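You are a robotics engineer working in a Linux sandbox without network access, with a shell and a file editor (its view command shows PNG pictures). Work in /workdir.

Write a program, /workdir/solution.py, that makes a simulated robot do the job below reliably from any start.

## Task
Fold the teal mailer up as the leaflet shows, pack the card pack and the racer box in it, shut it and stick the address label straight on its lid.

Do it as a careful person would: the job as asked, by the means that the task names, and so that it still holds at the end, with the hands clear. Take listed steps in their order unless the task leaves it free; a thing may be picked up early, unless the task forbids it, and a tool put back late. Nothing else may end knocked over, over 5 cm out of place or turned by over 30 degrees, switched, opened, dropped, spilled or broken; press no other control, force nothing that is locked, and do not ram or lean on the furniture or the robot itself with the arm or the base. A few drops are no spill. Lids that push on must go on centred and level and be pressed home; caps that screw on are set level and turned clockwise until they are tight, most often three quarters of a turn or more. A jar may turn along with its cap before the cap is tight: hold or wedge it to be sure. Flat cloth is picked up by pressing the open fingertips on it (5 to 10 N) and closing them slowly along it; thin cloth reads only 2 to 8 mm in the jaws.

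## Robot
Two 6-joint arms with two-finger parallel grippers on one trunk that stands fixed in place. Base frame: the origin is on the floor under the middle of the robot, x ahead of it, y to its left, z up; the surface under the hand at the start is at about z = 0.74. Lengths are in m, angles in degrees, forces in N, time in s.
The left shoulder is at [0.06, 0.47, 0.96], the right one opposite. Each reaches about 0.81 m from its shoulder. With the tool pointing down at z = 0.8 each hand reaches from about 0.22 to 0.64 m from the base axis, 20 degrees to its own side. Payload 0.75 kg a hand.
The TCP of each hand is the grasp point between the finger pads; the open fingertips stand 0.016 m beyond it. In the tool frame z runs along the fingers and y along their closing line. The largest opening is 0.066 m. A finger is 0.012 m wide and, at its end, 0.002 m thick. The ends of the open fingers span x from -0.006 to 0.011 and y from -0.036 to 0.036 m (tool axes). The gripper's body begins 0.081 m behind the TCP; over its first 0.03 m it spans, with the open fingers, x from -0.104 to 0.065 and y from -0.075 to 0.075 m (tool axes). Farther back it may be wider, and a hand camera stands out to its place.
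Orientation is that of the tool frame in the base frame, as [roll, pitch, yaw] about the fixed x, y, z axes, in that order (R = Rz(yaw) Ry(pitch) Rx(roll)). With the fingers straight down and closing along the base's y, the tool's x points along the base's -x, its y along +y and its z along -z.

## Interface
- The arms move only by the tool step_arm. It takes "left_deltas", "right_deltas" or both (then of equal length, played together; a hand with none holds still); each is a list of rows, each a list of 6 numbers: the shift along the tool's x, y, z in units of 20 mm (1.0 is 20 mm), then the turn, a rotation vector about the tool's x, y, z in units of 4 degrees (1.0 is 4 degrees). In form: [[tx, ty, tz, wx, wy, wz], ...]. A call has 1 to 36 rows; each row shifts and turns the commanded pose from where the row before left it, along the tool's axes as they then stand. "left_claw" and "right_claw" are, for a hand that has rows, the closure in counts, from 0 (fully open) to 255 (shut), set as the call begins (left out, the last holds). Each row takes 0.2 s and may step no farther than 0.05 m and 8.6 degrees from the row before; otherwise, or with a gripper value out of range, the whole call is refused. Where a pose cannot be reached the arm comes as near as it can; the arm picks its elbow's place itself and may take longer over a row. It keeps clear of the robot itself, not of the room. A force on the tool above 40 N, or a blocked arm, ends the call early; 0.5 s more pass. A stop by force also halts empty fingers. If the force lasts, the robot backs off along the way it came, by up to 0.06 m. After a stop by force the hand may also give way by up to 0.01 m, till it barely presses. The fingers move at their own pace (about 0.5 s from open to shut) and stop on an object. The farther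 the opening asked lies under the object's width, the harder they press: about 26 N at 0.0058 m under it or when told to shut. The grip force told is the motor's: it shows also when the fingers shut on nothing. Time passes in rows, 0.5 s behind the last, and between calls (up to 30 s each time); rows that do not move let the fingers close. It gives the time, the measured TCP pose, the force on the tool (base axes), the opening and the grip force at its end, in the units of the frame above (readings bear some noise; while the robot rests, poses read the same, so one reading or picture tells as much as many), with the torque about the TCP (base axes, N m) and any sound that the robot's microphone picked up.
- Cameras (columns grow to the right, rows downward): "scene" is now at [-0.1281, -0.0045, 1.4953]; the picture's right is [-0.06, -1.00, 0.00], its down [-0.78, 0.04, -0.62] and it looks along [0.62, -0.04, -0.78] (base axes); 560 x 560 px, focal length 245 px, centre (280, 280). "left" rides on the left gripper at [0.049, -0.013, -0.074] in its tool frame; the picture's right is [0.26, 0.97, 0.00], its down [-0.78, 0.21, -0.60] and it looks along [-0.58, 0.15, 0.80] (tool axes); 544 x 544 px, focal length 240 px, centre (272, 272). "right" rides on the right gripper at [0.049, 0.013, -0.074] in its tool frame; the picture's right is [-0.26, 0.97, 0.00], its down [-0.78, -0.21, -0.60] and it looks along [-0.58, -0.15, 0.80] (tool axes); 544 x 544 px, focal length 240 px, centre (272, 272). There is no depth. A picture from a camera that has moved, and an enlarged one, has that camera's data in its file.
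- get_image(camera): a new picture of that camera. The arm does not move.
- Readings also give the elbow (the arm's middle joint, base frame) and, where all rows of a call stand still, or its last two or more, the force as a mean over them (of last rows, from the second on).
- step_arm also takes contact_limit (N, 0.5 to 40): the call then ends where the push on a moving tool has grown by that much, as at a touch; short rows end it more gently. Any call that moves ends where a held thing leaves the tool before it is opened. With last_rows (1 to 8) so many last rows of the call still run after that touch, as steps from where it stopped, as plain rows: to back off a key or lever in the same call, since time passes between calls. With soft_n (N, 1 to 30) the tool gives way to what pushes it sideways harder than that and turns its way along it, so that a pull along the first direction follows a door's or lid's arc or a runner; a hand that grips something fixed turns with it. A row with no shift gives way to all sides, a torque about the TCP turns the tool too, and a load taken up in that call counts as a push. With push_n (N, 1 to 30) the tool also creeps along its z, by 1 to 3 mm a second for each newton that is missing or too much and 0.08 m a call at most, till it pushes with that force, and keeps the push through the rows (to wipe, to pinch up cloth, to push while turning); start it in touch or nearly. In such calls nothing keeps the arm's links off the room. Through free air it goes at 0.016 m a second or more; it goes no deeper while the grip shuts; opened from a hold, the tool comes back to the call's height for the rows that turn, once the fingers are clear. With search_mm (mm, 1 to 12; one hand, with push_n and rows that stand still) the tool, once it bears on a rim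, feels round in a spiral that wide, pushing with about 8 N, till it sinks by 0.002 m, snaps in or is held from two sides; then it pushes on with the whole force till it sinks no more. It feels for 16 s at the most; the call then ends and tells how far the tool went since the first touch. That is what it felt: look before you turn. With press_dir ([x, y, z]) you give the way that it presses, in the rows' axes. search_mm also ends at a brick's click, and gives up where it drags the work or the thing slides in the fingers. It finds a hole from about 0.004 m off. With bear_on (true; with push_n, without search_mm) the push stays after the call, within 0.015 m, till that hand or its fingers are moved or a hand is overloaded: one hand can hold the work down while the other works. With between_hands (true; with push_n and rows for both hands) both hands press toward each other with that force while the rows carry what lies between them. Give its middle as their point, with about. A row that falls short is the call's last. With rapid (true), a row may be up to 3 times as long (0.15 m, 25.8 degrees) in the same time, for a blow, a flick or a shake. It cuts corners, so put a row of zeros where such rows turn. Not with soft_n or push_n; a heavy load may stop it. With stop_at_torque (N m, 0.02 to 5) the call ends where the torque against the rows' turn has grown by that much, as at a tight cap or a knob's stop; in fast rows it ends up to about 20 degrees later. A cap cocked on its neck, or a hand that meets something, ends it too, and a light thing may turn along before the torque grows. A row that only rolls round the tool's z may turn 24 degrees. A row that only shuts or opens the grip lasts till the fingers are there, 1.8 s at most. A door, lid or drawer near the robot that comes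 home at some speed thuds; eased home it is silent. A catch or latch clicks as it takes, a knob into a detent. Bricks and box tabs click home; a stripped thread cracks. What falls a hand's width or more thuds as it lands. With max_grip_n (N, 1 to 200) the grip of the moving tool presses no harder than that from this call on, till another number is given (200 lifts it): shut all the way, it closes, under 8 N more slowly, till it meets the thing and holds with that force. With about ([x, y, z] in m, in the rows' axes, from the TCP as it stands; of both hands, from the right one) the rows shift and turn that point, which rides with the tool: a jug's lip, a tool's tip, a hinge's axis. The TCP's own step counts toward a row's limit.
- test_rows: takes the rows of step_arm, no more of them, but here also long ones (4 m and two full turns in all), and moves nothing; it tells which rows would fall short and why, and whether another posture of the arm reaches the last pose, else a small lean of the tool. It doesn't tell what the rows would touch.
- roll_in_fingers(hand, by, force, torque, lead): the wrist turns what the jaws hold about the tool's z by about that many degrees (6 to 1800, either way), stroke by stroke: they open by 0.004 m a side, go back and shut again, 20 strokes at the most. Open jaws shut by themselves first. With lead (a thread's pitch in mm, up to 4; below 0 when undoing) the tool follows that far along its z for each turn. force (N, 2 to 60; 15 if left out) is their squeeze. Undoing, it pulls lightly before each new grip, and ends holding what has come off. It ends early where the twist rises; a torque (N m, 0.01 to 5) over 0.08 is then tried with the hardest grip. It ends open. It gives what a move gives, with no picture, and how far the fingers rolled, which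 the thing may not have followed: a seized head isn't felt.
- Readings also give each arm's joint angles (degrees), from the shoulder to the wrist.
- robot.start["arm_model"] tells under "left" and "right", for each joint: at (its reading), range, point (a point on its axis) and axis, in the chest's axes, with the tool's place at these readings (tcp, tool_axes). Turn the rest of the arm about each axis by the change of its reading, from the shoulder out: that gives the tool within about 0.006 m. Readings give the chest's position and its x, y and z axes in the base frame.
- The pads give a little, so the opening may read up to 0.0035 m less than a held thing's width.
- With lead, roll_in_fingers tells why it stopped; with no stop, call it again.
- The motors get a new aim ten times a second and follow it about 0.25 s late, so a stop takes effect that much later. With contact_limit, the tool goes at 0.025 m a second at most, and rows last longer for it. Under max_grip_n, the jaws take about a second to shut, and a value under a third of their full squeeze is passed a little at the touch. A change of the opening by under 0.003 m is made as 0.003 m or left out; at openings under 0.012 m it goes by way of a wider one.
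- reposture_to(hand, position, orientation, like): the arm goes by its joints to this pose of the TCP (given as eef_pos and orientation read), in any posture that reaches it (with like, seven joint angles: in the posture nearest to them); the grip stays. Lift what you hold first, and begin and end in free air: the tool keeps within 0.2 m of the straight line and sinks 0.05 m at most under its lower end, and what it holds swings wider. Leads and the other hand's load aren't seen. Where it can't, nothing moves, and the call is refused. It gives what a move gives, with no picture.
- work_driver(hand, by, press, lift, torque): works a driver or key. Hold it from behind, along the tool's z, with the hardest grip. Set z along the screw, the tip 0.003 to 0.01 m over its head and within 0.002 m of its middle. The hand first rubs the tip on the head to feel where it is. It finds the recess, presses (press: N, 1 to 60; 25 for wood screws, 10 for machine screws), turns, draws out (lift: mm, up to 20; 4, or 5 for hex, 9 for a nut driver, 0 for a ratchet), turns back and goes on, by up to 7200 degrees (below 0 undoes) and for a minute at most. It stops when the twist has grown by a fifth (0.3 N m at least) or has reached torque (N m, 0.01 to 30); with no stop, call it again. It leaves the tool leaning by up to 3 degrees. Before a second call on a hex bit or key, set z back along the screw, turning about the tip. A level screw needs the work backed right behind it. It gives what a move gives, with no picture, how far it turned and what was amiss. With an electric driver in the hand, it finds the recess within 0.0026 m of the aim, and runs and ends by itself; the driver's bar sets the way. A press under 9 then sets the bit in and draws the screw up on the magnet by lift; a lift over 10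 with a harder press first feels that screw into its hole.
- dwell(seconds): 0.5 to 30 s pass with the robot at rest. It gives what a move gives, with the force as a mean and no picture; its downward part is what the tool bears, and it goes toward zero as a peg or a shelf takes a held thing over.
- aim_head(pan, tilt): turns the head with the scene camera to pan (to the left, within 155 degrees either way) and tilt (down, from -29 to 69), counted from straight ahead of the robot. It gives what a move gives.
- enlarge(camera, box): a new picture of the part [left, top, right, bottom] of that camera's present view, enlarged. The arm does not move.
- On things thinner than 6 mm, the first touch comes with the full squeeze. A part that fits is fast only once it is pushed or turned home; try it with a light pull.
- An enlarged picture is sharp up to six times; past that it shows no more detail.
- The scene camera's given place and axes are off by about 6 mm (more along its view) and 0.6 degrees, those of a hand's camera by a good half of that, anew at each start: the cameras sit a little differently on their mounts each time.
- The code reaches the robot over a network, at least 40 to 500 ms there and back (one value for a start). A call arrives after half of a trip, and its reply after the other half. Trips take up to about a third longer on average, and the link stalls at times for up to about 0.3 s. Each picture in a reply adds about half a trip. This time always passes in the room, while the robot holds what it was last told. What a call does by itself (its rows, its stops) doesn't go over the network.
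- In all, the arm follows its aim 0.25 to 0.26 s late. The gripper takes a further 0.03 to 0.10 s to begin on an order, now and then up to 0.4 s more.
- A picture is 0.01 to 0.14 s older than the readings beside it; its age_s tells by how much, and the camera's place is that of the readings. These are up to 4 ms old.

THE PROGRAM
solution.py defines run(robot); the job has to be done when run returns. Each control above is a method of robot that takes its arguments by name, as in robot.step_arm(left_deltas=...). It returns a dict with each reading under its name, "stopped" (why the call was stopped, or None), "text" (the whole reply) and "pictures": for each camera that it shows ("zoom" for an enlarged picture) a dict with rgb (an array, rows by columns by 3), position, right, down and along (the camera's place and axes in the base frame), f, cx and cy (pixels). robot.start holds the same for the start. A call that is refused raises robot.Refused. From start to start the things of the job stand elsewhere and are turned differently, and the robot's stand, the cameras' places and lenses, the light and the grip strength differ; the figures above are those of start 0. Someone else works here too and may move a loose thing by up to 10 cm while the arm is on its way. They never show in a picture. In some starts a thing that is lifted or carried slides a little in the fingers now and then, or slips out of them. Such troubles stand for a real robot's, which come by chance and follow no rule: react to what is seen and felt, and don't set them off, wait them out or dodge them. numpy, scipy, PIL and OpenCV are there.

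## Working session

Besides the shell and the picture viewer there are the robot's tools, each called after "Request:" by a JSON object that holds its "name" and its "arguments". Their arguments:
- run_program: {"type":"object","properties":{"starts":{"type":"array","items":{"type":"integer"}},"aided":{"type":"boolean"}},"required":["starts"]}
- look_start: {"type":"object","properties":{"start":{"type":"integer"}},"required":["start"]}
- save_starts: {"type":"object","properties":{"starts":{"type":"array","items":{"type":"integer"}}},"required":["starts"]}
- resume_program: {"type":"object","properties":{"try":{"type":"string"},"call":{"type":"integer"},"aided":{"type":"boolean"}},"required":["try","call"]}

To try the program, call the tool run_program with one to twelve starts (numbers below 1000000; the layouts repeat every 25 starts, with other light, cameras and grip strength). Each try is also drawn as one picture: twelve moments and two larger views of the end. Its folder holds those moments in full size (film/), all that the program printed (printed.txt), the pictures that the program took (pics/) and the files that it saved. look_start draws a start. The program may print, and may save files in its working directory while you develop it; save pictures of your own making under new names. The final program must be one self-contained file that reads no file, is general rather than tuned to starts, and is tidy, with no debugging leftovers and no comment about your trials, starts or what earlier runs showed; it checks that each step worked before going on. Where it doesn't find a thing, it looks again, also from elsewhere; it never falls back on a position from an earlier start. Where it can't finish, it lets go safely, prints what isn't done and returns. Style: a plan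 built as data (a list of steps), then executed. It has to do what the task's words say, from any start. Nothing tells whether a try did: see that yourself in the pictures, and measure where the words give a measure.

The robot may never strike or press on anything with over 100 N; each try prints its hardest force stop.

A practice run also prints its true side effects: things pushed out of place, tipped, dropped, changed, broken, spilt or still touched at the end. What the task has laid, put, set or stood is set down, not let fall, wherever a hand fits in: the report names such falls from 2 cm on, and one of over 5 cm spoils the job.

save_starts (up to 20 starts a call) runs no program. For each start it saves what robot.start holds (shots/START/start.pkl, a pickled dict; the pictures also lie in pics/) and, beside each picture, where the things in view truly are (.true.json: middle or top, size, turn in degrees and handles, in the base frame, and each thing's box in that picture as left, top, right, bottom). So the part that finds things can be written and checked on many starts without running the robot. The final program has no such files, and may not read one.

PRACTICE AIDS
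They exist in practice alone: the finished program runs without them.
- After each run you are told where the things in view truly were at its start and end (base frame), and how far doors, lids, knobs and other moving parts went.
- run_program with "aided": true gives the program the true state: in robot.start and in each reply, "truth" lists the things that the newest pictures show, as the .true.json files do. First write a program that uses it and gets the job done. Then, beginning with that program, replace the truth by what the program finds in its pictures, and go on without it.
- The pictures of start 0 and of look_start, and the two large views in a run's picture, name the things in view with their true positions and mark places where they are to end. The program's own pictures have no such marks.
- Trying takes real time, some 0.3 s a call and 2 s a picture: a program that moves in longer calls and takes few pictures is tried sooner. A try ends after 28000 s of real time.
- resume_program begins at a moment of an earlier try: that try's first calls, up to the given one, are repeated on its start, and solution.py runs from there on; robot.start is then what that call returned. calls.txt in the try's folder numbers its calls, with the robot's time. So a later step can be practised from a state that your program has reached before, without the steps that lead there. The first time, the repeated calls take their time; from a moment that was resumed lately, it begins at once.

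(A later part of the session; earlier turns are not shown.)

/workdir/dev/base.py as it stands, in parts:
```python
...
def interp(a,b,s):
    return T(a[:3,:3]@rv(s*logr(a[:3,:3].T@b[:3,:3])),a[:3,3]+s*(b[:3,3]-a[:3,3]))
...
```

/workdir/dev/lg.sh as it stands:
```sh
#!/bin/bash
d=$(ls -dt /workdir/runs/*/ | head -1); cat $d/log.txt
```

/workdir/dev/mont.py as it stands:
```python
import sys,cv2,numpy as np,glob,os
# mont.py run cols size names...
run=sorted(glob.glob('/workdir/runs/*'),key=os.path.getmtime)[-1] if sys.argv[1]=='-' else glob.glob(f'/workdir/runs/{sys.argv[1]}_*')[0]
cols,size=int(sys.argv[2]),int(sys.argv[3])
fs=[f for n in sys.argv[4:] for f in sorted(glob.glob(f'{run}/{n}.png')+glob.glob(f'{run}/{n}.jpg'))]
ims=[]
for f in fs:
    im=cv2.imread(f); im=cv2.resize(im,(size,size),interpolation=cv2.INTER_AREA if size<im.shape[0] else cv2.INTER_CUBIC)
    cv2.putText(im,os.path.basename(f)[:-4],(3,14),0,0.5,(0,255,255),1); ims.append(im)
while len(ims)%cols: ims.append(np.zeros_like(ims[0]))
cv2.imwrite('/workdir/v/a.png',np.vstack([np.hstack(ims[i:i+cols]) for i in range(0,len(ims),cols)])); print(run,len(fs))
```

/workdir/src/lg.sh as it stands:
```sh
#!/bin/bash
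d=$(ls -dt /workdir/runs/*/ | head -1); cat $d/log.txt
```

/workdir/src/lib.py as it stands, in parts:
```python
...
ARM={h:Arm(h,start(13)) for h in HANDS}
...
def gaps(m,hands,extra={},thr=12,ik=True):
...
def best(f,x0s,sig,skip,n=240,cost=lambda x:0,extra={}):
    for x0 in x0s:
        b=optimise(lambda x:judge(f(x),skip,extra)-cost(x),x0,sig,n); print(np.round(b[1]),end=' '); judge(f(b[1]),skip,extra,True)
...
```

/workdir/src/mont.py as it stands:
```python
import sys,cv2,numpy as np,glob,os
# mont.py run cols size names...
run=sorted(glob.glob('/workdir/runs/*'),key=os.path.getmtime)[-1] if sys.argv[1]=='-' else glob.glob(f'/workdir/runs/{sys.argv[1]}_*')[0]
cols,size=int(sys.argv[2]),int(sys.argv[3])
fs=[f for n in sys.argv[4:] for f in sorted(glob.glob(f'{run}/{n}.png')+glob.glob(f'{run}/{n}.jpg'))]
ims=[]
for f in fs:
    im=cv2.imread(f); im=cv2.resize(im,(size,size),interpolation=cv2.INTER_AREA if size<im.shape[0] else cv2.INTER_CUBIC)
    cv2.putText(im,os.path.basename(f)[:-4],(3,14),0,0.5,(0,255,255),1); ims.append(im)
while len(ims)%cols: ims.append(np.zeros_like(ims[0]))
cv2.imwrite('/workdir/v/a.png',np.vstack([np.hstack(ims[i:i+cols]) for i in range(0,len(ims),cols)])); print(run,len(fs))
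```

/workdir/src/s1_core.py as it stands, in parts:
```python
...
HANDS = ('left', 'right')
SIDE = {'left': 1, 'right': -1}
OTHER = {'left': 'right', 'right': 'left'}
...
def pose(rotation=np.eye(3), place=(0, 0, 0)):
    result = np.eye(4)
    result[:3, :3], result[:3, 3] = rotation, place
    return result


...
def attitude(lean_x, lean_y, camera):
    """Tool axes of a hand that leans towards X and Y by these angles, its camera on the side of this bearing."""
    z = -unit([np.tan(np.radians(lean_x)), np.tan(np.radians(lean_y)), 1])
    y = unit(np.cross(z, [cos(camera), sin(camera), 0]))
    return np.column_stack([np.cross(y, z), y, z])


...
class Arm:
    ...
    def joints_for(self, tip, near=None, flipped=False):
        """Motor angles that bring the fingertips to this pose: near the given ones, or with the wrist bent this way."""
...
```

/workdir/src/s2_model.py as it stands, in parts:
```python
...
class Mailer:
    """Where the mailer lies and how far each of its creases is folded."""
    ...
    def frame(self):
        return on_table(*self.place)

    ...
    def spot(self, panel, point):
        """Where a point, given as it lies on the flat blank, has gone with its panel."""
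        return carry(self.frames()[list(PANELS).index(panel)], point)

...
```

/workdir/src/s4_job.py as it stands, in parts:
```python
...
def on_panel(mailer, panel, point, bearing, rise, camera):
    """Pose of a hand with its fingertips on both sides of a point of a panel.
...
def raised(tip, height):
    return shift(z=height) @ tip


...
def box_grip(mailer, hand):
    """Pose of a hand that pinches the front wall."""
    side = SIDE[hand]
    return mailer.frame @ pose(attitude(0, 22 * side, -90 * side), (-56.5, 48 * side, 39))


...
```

```bash
cd /workdir/src; ./lg.sh | cut -c1-200
```

```text
look [426.  -4.  -8.] fw=85? bw=88? lfe=81 lbe=90? low=90? rfe=-12 rbe=-25 
s00 lw=3 rfe=-12 fw=92 lbe=85 bw=92 l=2 rbe=-25 at [426.  -5.  -8.] tip [ 47.8 115.2 134.1] F [18. -7. -3.] w 0.0
s01 rfe=-12 fw=90 bw=92 rbe=-25 lfe=81 at [426.  -5.  -8.] tip [ 88.  163.1 182.7] F [ 2. -1. -6.] w 0.0
s02 rfe=-12 fw=87 row=4 bw=91 rbe=-25 lfe=81 at [427.   0.  -8.] tip [  3.2 245.9 109.3] F [11. -2. -4.] w 0.0
s03 rfe=-12 fw=87 row=4 bw=91 rbe=-25 at [427.  -1.  -8.] tip [  3.9 217.1  20. ] F [-8.  4.  4.] w 0.0
s04 liw=8 rfe=-12 fw=90 lwt=9 low=19 lbe=85 bw=90 lfe=81 rbe=-25 at [427.  -4.  -9.] tip [ -0.6 203.5  41. ] F [ 9. -1. -8.] w 0.0
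s05 liw=6 lwt=7 rfe=-12 fw=89 low=69 lbe=88 lfe=88 bw=89 at [427.  -4.  -9.] tip [  1.3 204.2  -1.3] F [ 1.  0. -6.] w 0.0
s06 lwt=75 liw=12 low=90 lbe=90 lfe=90 rfe=-12 fw=90 bw=89 at [427.  -4.  -9.] tip [  5.5 203.7  -1.6] F [ 3. -1.  5.] w 65.7
s07 lwt=99 liw=13 low=90 lfe=90 lbe=90 rfe=-12 fw=90 bw=89 at [427.  -4.  -9.] tip [  2.3 208.2  -1.8] F [ 2. -2.  6.] w 55.9
s08 liw=31 lwt=99 low=90 lfe=90 lbe=90 rfe=-12 fw=90 bw=89 at [427.  -4.  -9.] tip [  4.1 207.2  -1.1] F [-3.  4.  4.] w 44.1
s09 liw=60 low=89 lfe=90 lwt=98 lbe=89 rfe=-12 fw=90 bw=89 at [428.  -5.  -9.] tip [-1.3 95.3 21.9] F [-5.  9.  6.] w 28.9
s10 liw=77 low=89 lfe=90 lwt=88 lbe=89 rfe=-12 fw=90 bw=89 at [428.  -5.  -9.] tip [-2.6 94.8 23.9] F [-5.  9.  4.] w 20.5
s11 liw=99 low=90 lfe=90 lwt=73 lbe=90 rfe=-12 fw=90 bw=89 at [428.  -5.  -9.] tip [-2.5 94.4 26.2] F [-6. 10.  7.] w 15.2
s12 liw=104 low=90 lfe=90 lwt=76 lbe=90 rfe=-12 fw=89 bw=88 at [429.  -6.  -9.] tip [-1.9 94.7 25.7] F [-5.  8.  7.] w 8.4
s13 liw=100 low=90 lfe=90 lwt=79 lbe=90 rfe=-12 fw=89 bw=88 at [429.  -6.  -9.] tip [ -2.  102.9  25.6] F [-0.  0.  0.] w 24.3
NOTE 357 heard : click, click
look [427.  -5.  -9.] fw=90? bw=88? lfe=90 lbe=90? low=90? lwt=80 liw=99? rfe=-12 rbe=-25 heard: click, click
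== checkpoint s1 call 369 t 671.2
s14 lwt=87 liw=93 low=90 lfe=90 lbe=90 fw=90 bw=88 at [427.  -5.  -9.] tip [-1.3 89.  70.6] F [-4.  3. 17.] w 0.0
s15 lwt=94 liw=86 low=90 lfe=90 lbe=90 fw=90 bw=88 at [427.  -5.  -9.] tip [-1.3 88.3 69.9] F [-7.  7. 24.] w 0.0
s16 lwt=94 low=90 liw=86 lfe=90 lbe=90 fw=90 bw=88 at [427.  -5.  -9.] tip [-1.1 88.3 69.8] F [-4.  4. 32.] w 0.0
s17 lwt=93 liw=86 low=90 lfe=90 lbe=90 fw=90 bw=88 at [427.  -3.  -8.] tip [ 1.4 88.7 82. ] F [ 1.  0. -8.] w 0.0
look [427.  -3.  -8.] fw=90? bw=88? lfe=90 lbe=90? low=90? lwt=93 liw=86? rfe=-12 rbe=-25 
== checkpoint p1 call 391 t 693.1
s18 rfe=56 lfe=90 fw=90 liw=86 lwt=93 low=90 rbe=-25 lbe=90 at [379. 111.   0.] tip [ -71.3 -132.9   -3. ] F [-8. -8.  4.] w 0.0
s19 rfe=145 lfe=90 fw=90 liw=86 lwt=93 low=90 lbe=90 rbe=-25 bw=88 at [379. 111.   0.] tip [ -72.9 -132.6   -5.2] F [-5. -8.  5.] w 0.0
s20 rfe=81 lfe=90 fw=90 liw=86 lwt=93 low=90 rbe=-25 lbe=90 at [379. 111.   0.] tip [ -71.3 -133.    -8.5] F [ 8.  8. -8.] w 0.0
s21 rbe=52 lfe=90 fw=90 liw=86 lwt=93 low=90 rfe=81 lbe=90 at [379. 111.   0.] tip [  72.4 -130.5   -4.3] F [ 9.  6. -9.] w 0.0
s22 rbe=153 lfe=90 fw=90 liw=86 lwt=93 rfe=81 low=90 bw=88 lbe=90 at [379. 111.   0.] tip [  71.5 -132.6   -5.1] F [-5. -7.  5.] w 0.0
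s23 rbe=86 lfe=90 rfe=81 fw=90 liw=86 lwt=93 low=90 lbe=90 at [379. 111.   0.] tip [  72.3 -131.3  -11.4] F [  6.   7. -10.] w 0.0
look [380. 111.   0.] fw=90 bw=88? lfe=90 lbe=90 low=90 lwt=93 liw=86 rfe=81? rbe=86? 
== checkpoint e2 call 429 t 761.3
s24 rw=6 lfe=90 fw=91 liw=86 lwt=93 low=90 lbe=90 rbe=86 bw=91 l=4 at [380. 112.   0.] tip [  49.9 -116.4  134.5] F [14. 10. -4.] w 0.0
s25 lfe=90 fw=91 liw=86 lwt=93 low=90 lbe=90 bw=91 rfe=81 at [380. 112.   0.] tip [  87.2 -161.8  182.9] F [13. 10. -4.] w 0.0
s26 lfe=90 fw=91 liw=86 lwt=93 low=90 lbe=90 bw=91 at [380. 108.   0.] tip [   4.5 -246.4  109.5] F [ 9.  5. -6.] w 0.0
s27 lfe=90 fw=91 liw=86 lwt=93 low=90 lbe=90 bw=91 at [380. 109.   0.] tip [   3.1 -215.2   18.8] F [-7. -5.  5.] w 0.0
s28 riw=8 lfe=90 fw=90 rwt=8 liw=86 lwt=93 low=90 lbe=90 row=19 bw=91 rbe=86 at [381. 112.   1.] tip [  -0.4 -203.9   41. ] F [-0.  0. -8.] w 0.0
s29 riw=6 lfe=90 rwt=7 fw=90 liw=86 lwt=93 low=90 lbe=90 row=62 rbe=88 at [384. 115.   3.] tip [   2.2 -207.3   -0.8] F [ -7. -12.   2.] w 0.0
s30 rwt=72 riw=12 row=90 lfe=90 rfe=90 fw=90 rbe=90 liw=86 lwt=93 low=90 rw=4 at [389. 120.   3.] tip [  -6.8 -198.    -1.8] F [ -5. -10.   5.] w 65.7
s31 rwt=99 row=90 rfe=90 riw=18 lfe=90 rbe=90 fw=90 liw=86 lwt=93 low=90 lbe=90 at [389. 120.   3.] tip [  -7.  -198.4   -1.7] F [ -4. -11.   5.] w 55.9
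s32 rwt=99 row=90 rfe=90 riw=41 lfe=90 rbe=90 fw=90 liw=86 lwt=93 low=90 lbe=90 at [389. 120.   3.] tip [  -8.5 -200.9   -1.2] F [ -5. -10.   5.] w 44.1
s33 rfe=90 row=90 riw=60 rwt=99 lfe=90 rbe=90 fw=90 liw=86 lwt=93 low=90 lbe=90 at [388. 120.   3.] tip [ -13.3 -100.7   23.7] F [ -4. -11.   4.] w 30.4
s34 rfe=90 riw=71 row=89 rwt=92 lfe=90 rbe=89 fw=90 liw=86 lwt=93 low=90 lbe=90 at [387. 118.   2.] tip [-13.7 -95.   27.5] F [-3. -8.  5.] w 20.9
s35 rfe=90 riw=94 row=89 rwt=77 lfe=90 rbe=90 fw=90 liw=86 lwt=93 low=90 lbe=90 at [387. 117.   2.] tip [-13.7 -94.5  29.7] F [ -5. -10.   7.] w 15.6
s36 rfe=90 riw=109 row=90 rwt=71 lfe=90 rbe=90 fw=89 liw=86 lwt=93 low=90 lbe=90 at [388. 118.   2.] tip [-12.9 -93.9  29.9] F [-3. -4. 10.] w 8.7
s37 riw=109 row=90 rfe=90 rwt=70 lfe=90 rbe=90 fw=90 liw=86 lwt=93 low=90 lbe=90 at [388. 118.   2.] tip [ -10.8 -103.4   28.9] F [ -5. -11.   8.] w 23.6
look [380. 111.   0.] fw=90 bw=88? lfe=90 lbe=90 low=90 lwt=93 liw=86 rfe=90? rbe=90? row=90? rwt=70? riw=109? rw=4? 
== checkpoint s2 call 486 t 842.3
s38 lwt=93 low=90 liw=86 lfe=90 lbe=90 fw=90 at [380. 111.   0.] tip [ -10.8 -372.   234.2] F [ 7.  2. -1.] w 66.1
```

```bash
cd /workdir/src; python3 mont.py - 3 420 's27' 's29' 's30' 's32' 's36' 's38'
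```

```text
/workdir/runs/060_start13 6
```

View /workdir/v/a.png

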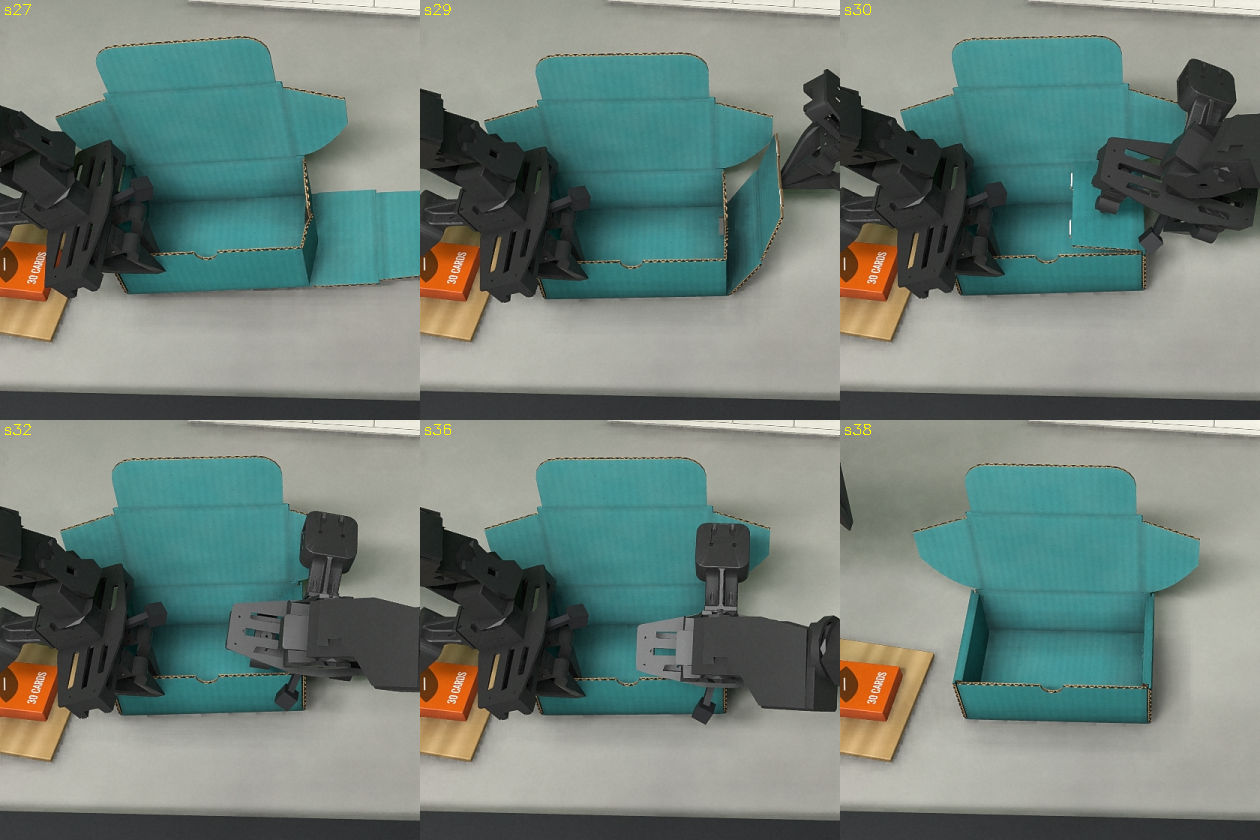

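```bash
cd /workdir/src; cat >> lib.py <<'E'
TRAY={'back wall':89,'front wall':90}|{f'{h} {p}':90 for h in HANDS for p in ('front ear','back ear','outer wall','wall top','inner wall')}
def qs(h,G,near=None):
    try: return np.degrees(ARM[h].joints_for(G,near)).round().astype(int)
    except Setback: return 'X'
E
cat > o11.py <<'E'
from lib import *
for y in (0,70,140):
  for yaw in (0,):
    m=Mailer(380,y,yaw,TRAY)
    for lx,cam,tx in ((-10,0,0),(0,0,-10),(-28,180,5),(-33,180,16)):
        for Y,w in ((-24,62),(34,46)):
            G=m.frame@pose(attitude(lx,0,cam),(tx,Y,10))
            print(y,yaw,lx,cam,Y,qs('left',G),qs('left',raised(G,110)),gaps(m,{'left':(G,w)},ik=False,thr=9),gaps(m,{'left':(raised(G,60),w)},ik=False,thr=9))
E
python3 o11.py
```

```text
0 0 -10 0 -24 [  61   58   52  -10   65 -116] [  61   51   46   -9   79 -118] {'l.f+-floor': 6, 'l.f+-rfe': 8, 'l.f+-rwt': 6, 'l.f+-riw': 5, 'l.f--floor': 6} {}
0 0 -10 0 34 [  57   48   74  -11   54 -117] [  57   38   69   -9   68 -120] {'l.f+-floor': 6, 'l.f--floor': 6, 'l.f--lfe': 6, 'l.f--lwt': 4, 'l.f--liw': 3} {}
0 0 0 0 -24 [  58   62   44    0   74 -122] [  58   56   35    0   89 -122] {'l.f+-floor': 7, 'l.f+-rwt': 6, 'l.f+-riw': 5, 'l.f--floor': 7, 'l.cube-lid': 5} {'l.cube-lid': 6, 'l.cube-tf': 6}
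0 0 0 0 34 [  55   50   68    0   62 -125] [  55   41   63    0   76 -125] {'l.f+-floor': 7, 'l.f--floor': 7, 'l.f--lfe': 7, 'l.f--lwt': 4, 'l.f--liw': 3, 'l.cube-lid': 5} {'l.cube-lid': 6, 'l.cube-tf': 6}
0 0 -28 180 -24 [ 65  55  63 -32  54  83] [ 65  45  60 -28  65  75] {'l.f+-floor': 4, 'l.f+-fw': 1, 'l.f--floor': 4, 'l.f--fw': 1, 'l.f--rfe': 7, 'l.f--rwt': 5, 'l.f--riw': 4, 'l.cube-fw': 9, 'l.d405-lid': 4} {'l.d405-tf': 5}
0 0 -28 180 34 [ 63  46  83 -37  44  87] [ 63  34  80 -30  56  77] {'l.f+-floor': 4, 'l.f+-fw': 1, 'l.f+-lfe': 5, 'l.f+-low': 9, 'l.f+-lwt': 3, 'l.f+-liw': 2, 'l.f--floor': 4, 'l.f--fw': 1, 'l.cube-fw': 9, 'l.d405-lid': 4} {'l.d405-tf': 5}
0 0 -33 180 -24 [ 66  55  64 -39  53  88] [ 66  45  62 -34  63  79] {'l.f+-floor': 4, 'l.f+-fw': 5, 'l.f--floor': 4, 'l.f--fw': 5, 'l.f--rfe': 7, 'l.f--rwt': 5, 'l.f--riw': 4, 'l.cube-fw': 0, 'l.d405-lid': 7} {'l.d405-tf': 8}
0 0 -33 180 34 [ 63  46  83 -45  44  94] [ 63  35  81 -37  54  82] {'l.f+-floor': 4, 'l.f+-fw': 5, 'l.f+-lfe': 5, 'l.f+-low': 9, 'l.f+-lwt': 3, 'l.f+-liw': 2, 'l.f--floor': 4, 'l.f--fw': 5, 'l.cube-fw': 0, 'l.d405-lid': 7} {'l.d405-tf': 8}
70 0 -10 0 -24 [  57   46   77  -11   52 -117] [  57   36   73   -9   66 -120] {'l.f+-floor': 6, 'l.f+-rfe': 8, 'l.f+-rwt': 6, 'l.f+-riw': 5, 'l.f--floor': 6} {}
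70 0 -10 0 34 [  53   38   92  -12   44 -119] [  53   27   88   -9   59 -123] {'l.f+-floor': 6, 'l.f--floor': 6, 'l.f--lfe': 6, 'l.f--lwt': 4, 'l.f--liw': 3} {}
70 0 0 0 -24 [  54   48   72    0   60 -126] [  54   39   67    0   74 -126] {'l.f+-floor': 7, 'l.f+-rwt': 6, 'l.f+-riw': 5, 'l.f--floor': 7, 'l.cube-lid': 5} {'l.cube-lid': 6, 'l.cube-tf': 6}
70 0 0 0 34 [  50   41   87    0   52 -130] [  50   30   83    0   67 -130] {'l.f+-floor': 7, 'l.f--floor': 7, 'l.f--lfe': 7, 'l.f--lwt': 4, 'l.f--liw': 3, 'l.cube-lid': 5} {'l.cube-lid': 6, 'l.cube-tf': 6}
70 0 -28 180 -24 [ 62  44  86 -38  43  88] [ 62  32  83 -31  54  78] {'l.f+-floor': 4, 'l.f+-fw': 1, 'l.f--floor': 4, 'l.f--fw': 1, 'l.f--rfe': 7, 'l.f--rwt': 5, 'l.f--riw': 4, 'l.cube-fw': 9, 'l.d405-lid': 4} {'l.d405-tf': 5}
70 0 -28 180 34 [ 58  37 100 -44  35  93] [ 58  24  98 -33  48  78] {'l.f+-floor': 4, 'l.f+-fw': 1, 'l.f+-lfe': 5, 'l.f+-low': 9, 'l.f+-lwt': 3, 'l.f+-liw': 2, 'l.f--floor': 4, 'l.f--fw': 1, 'l.cube-fw': 9, 'l.d405-lid': 4} {'l.d405-tf': 5}
70 0 -33 180 -24 [ 62  45  87 -46  42  96] [ 62  33  85 -37  53  83] {'l.f+-floor': 4, 'l.f+-fw': 5, 'l.f--floor': 4, 'l.f--fw': 5, 'l.f--rfe': 7, 'l.f--rwt': 5, 'l.f--riw': 4, 'l.cube-fw': 0, 'l.d405-lid': 7} {'l.d405-tf': 8}
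70 0 -33 180 34 [ 59  38 101 -54  35 103] [ 59  24  99 -41  46  85] {'l.f+-floor': 4, 'l.f+-fw': 5, 'l.f+-lfe': 5, 'l.f+-low': 9, 'l.f+-lwt': 3, 'l.f+-liw': 2, 'l.f--floor': 4, 'l.f--fw': 5, 'l.cube-fw': 0, 'l.d405-lid': 7} {'l.d405-tf': 8}
140 0 -10 0 -24 [  52   37   95  -12   42 -120] [  52   25   91   -9   58 -124] {'l.f+-floor': 6, 'l.f+-rfe': 8, 'l.f+-rwt': 6, 'l.f+-riw': 5, 'l.f--floor': 6} {}
140 0 -10 0 34 [  47   31  107  -13   36 -123] [  47   18  103   -9   52 -128] {'l.f+-floor': 6, 'l.f--floor': 6, 'l.f--lfe': 6, 'l.f--lwt': 4, 'l.f--liw': 3} {}
140 0 0 0 -24 [  49   39   90    0   51 -131] [  49   28   86    0   66 -131] {'l.f+-floor': 7, 'l.f+-rwt': 6, 'l.f+-riw': 5, 'l.f--floor': 7, 'l.cube-lid': 5} {'l.cube-lid': 6, 'l.cube-tf': 6}
140 0 0 0 34 [  44   33  102    0   45 -136] [  44   21   98    0   61 -136] {'l.f+-floor': 7, 'l.f--floor': 7, 'l.f--lfe': 7, 'l.f--lwt': 4, 'l.f--liw': 3, 'l.cube-lid': 5} {'l.cube-lid': 6, 'l.cube-tf': 6}
140 0 -28 180 -24 [ 57  36 103 -45  34  94] [ 57  22 101 -33  46  78] {'l.f+-floor': 4, 'l.f+-fw': 1, 'l.f--floor': 4, 'l.f--fw': 1, 'l.f--rfe': 7, 'l.f--rwt': 5, 'l.f--riw': 4, 'l.cube-fw': 9, 'l.d405-lid': 4} {'l.d405-tf': 5}
140 0 -28 180 34 [ 53  30 115 -54  27 100] [ 53  15 112 -35  40  77] {'l.f+-floor': 4, 'l.f+-fw': 1, 'l.f+-lfe': 5, 'l.f+-low': 9, 'l.f+-lwt': 3, 'l.f+-liw': 2, 'l.f--floor': 4, 'l.f--fw': 1, 'l.cube-fw': 9, 'l.d405-lid': 4} {'l.d405-tf': 5}
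140 0 -33 180 -24 [ 58  37 104 -56  34 104] [ 58  23 102 -41  44  85] {'l.f+-floor': 4, 'l.f+-fw': 5, 'l.f--floor': 4, 'l.f--fw': 5, 'l.f--rfe': 7, 'l.f--rwt': 5, 'l.f--riw': 4, 'l.cube-fw': 0, 'l.d405-lid': 7} {'l.d405-tf': 8}
140 0 -33 180 34 [ 53  31 116 -67  28 113] [ 53  16 114 -45  38  86] {'l.f+-floor': 4, 'l.f+-fw': 5, 'l.f+-lfe': 5, 'l.f+-low': 9, 'l.f+-lwt': 3, 'l.f+-liw': 2, 'l.f--floor': 4, 'l.f--fw': 5, 'l.cube-fw': 0, 'l.d405-lid': 7} {'l.d405-tf': 8}
```

```bash
cd /workdir/src; cat > o11.py <<'E'
from lib import *
def path(h,Gs,flipped=False):
    a=ARM[h]; q=None; mg=(999,); sing=99; jump=0
    try:
        for G in Gs:
            q2=a.joints_for(G,q,flipped); jump=max(jump,0 if q is None else np.degrees(np.abs(q2-q).max())); q=q2
            m=np.degrees(np.minimum(q-a.limits[:,0],a.limits[:,1]-q)); mg=min(mg,(round(m.min()),int(m.argmin()))); sing=min(sing,abs(np.degrees(q[4])))
    except Setback: return 'X'
    return f'{mg}s{sing:.0f}j{jump:.0f}'
if __name__=='__main__':
  for h in HANDS:
    s=SIDE[h]
    for cam in (1,-1):
      for tilt in (0,20,40):
        out=[]
        for y in (0,70,140):
            ms=[Mailer(380,y,0,TRAY|{'tuck flap':w}) for w in range(0,151,10)]
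            Gs=[on_panel(m,'tuck flap',(231.4+36,s*58,1.5),(90-tilt)*s,0,cam) for m in ms]
            out.append(path(h,Gs)+'/'+path(h,Gs,True))
        g={}
        for w,m,G in zip(range(0,151,10),ms,Gs):
            for k,v in gaps(m,{h:(G,3)},ik=False,thr=3).items():
                if not k.endswith('-tf') or k[2]!='f': g.setdefault(k,w)
        print(h,cam,tilt,*out,g)
E
python3 o11.py
```

```text
left 1 0 X/(26, 1)s71j11 X/(24, 4)s78j11 X/(19, 4)s85j11 {'l.f--lw': 100, 'l.f--lid': 140}
left 1 20 X/(13, 4)s47j17 X/(7, 4)s54j16 X/(3, 4)s62j16 {'l.f--lw': 140, 'l.d405-table': 150}
left 1 40 X/X X/X X/X {'l.d405-fw': 130, 'l.d405-lfe': 130, 'l.d405-low': 130, 'l.d405-table': 140, 'l.d405-liw': 140, 'l.wrist-table': 140, 'l.f--lw': 150, 'l.d405-floor': 150}
left -1 0 (27, 1)s72j11/X (30, 1)s79j11/X (31, 1)s85j11/X {'l.f+-lw': 100, 'l.f+-lid': 140}
left -1 20 (19, 1)s48j17/X (21, 1)s55j16/X (22, 1)s62j15/X {'l.f+-lw': 140}
left -1 40 X/X (6, 3)s26j32/X (6, 4)s35j26/X {'l.cube-low': 140, 'l.cube-lwt': 140, 'l.cube-liw': 140, 'l.wrist-table': 140, 'l.f+-lw': 150, 'l.cube-lfe': 150}
right 1 0 (27, 1)s72j11/X (23, 1)s65j11/X (17, 1)s57j11/X {'r.f--rw': 100, 'r.f--lid': 140}
right 1 20 (19, 1)s48j17/X (16, 1)s40j18/X (10, 1)s33j20/X {'r.f--rw': 140}
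right 1 40 X/X X/X X/X {'r.cube-row': 140, 'r.cube-rwt': 140, 'r.cube-riw': 140, 'r.wrist-table': 140, 'r.f--rw': 150, 'r.cube-rfe': 150}
right -1 0 X/(26, 1)s71j11 X/(22, 1)s64j11 X/(17, 1)s57j11 {'r.f+-rw': 100, 'r.f+-lid': 140}
right -1 20 X/(13, 4)s47j17 X/(15, 1)s39j19 X/(9, 1)s32j21 {'r.f+-rw': 140, 'r.d405-table': 150}
right -1 40 X/X X/(5, 1)s11j63 X/X {'r.d405-fw': 130, 'r.d405-rfe': 130, 'r.d405-row': 130, 'r.d405-table': 140, 'r.d405-riw': 140, 'r.wrist-table': 140, 'r.f+-rw': 150, 'r.d405-floor': 150}
```

```bash
cd /workdir/src; cat > o12.py <<'E'
from lib import *
import sys
h=sys.argv[1]; s=SIDE[h]; o=OTHER[h]
def f(x):
    out=[]
    for y in (10,135):
        for w in (0,50,100,130,158):
            m=Mailer(380,y,0,TRAY|{'tuck flap':80,f'{h} wing':w})
            lx,ly=np.interp(w,(0,158),(x[0],x[2])),np.interp(w,(0,158),(x[1],x[3]))
            G=pose(attitude(lx,ly*s,x[4]*s),m.spot(f'{h} wing',(x[5],126*s,-14)))
            out.append((m,{h:(G,0),o:(box_grip(m,o),3)} if y==10 and w>120 else {h:(G,0)}))
    return out
best(f,[(5,45,-30,52,180,180),(5,45,-30,52,90,180),(5,45,-30,52,0,180),(5,45,-30,52,-90,180)],[8,8,8,8,15,4],['fw','floor'],n=160)
E
python3 o12.py left > /tmp/l.txt & python3 o12.py right; wait; cat /tmp/l.txt
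```

```text
[ 30.  51. -44.  69. 182. 183.] [(9, 'r.f+-rw'), (10, 'r.f+-rw'), (13, 'r.f+-rw'), (5, 'l.f--liw'), (5, 'l.f--liw'), (9, 'r.f+-rw'), (10, 'r.f+-rw'), (13, 'r.f+-rw'), (11, 'r.f+-rw'), (10, 'r.f+-rw')]
[ 20.  52. -30.  80.  95. 181.] [(7, 'r.f+-rw'), (11, 'r.f+-rw'), (12, 'r.f+-rw'), (5, 'l.f--liw'), (5, 'l.f--liw'), (7, 'r.f+-rw'), (11, 'r.f+-rw'), (12, 'r.f+-rw'), (12, 'r.f--rw'), (12, 'r.f--rw')]
[ 24.  69. -38.  69.  -3. 184.] [(6, 'r.f--rw'), (10, 'r.f--rw'), (13, 'r.f--rw'), (5, 'l.f--liw'), (5, 'l.f--liw'), (6, 'r.f--rw'), (10, 'r.f--rw'), (13, 'r.f--rw'), (11, 'r.f+-rw'), (9, 'r.f--rw')]
[ 31.  55. -38.  82. -85. 179.] [(8, 'r.f--rw'), (12, 'r.f--rw'), (12, 'r.f+-rw'), (5, 'l.f--liw'), (5, 'l.f--liw'), (8, 'r.f--rw'), (12, 'r.f--rw'), (12, 'r.f+-rw'), (12, 'r.f+-rw'), (12, 'r.f+-rw')]
[ 33.  53. -49.  71. 181. 180.] [(9, 'l.f+-lw'), (10, 'l.f--lw'), (13, 'l.f--lw'), (5, 'r.f+-riw'), (5, 'r.f+-riw'), (9, 'l.f+-lw'), (10, 'l.f--lw'), (13, 'l.f--lw'), (11, 'l.f--lw'), (10, 'l.f+-lw')]
[ 39.  50. -27.  78.  97. 179.] [(9, 'l.f--lw'), (12, 'l.f--lw'), (12, 'l.f+-lw'), (5, 'r.f+-riw'), (5, 'r.f+-riw'), (9, 'l.f--lw'), (12, 'l.f--lw'), (12, 'l.f+-lw'), (11, 'l.f+-lw'), (11, 'l.f+-lw')]
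[ 37.  63. -44.  69.  -2. 183.] [(9, 'l.f+-lw'), (10, 'l.f+-lw'), (13, 'l.f+-lw'), (5, 'r.f+-riw'), (5, 'r.f+-riw'), (9, 'l.f+-lw'), (10, 'l.f+-lw'), (13, 'l.f+-lw'), (11, 'l.f+-lw'), (10, 'l.f+-lw')]
[ 40.  50. -33.  78. -84. 180.] [(9, 'l.f+-lw'), (12, 'l.f+-lw'), (12, 'l.f+-lw'), (5, 'r.f+-riw'), (5, 'r.f+-riw'), (9, 'l.f+-lw'), (12, 'l.f+-lw'), (12, 'l.f+-lw'), (11, 'l.f--lw'), (12, 'l.f--lw')]
```

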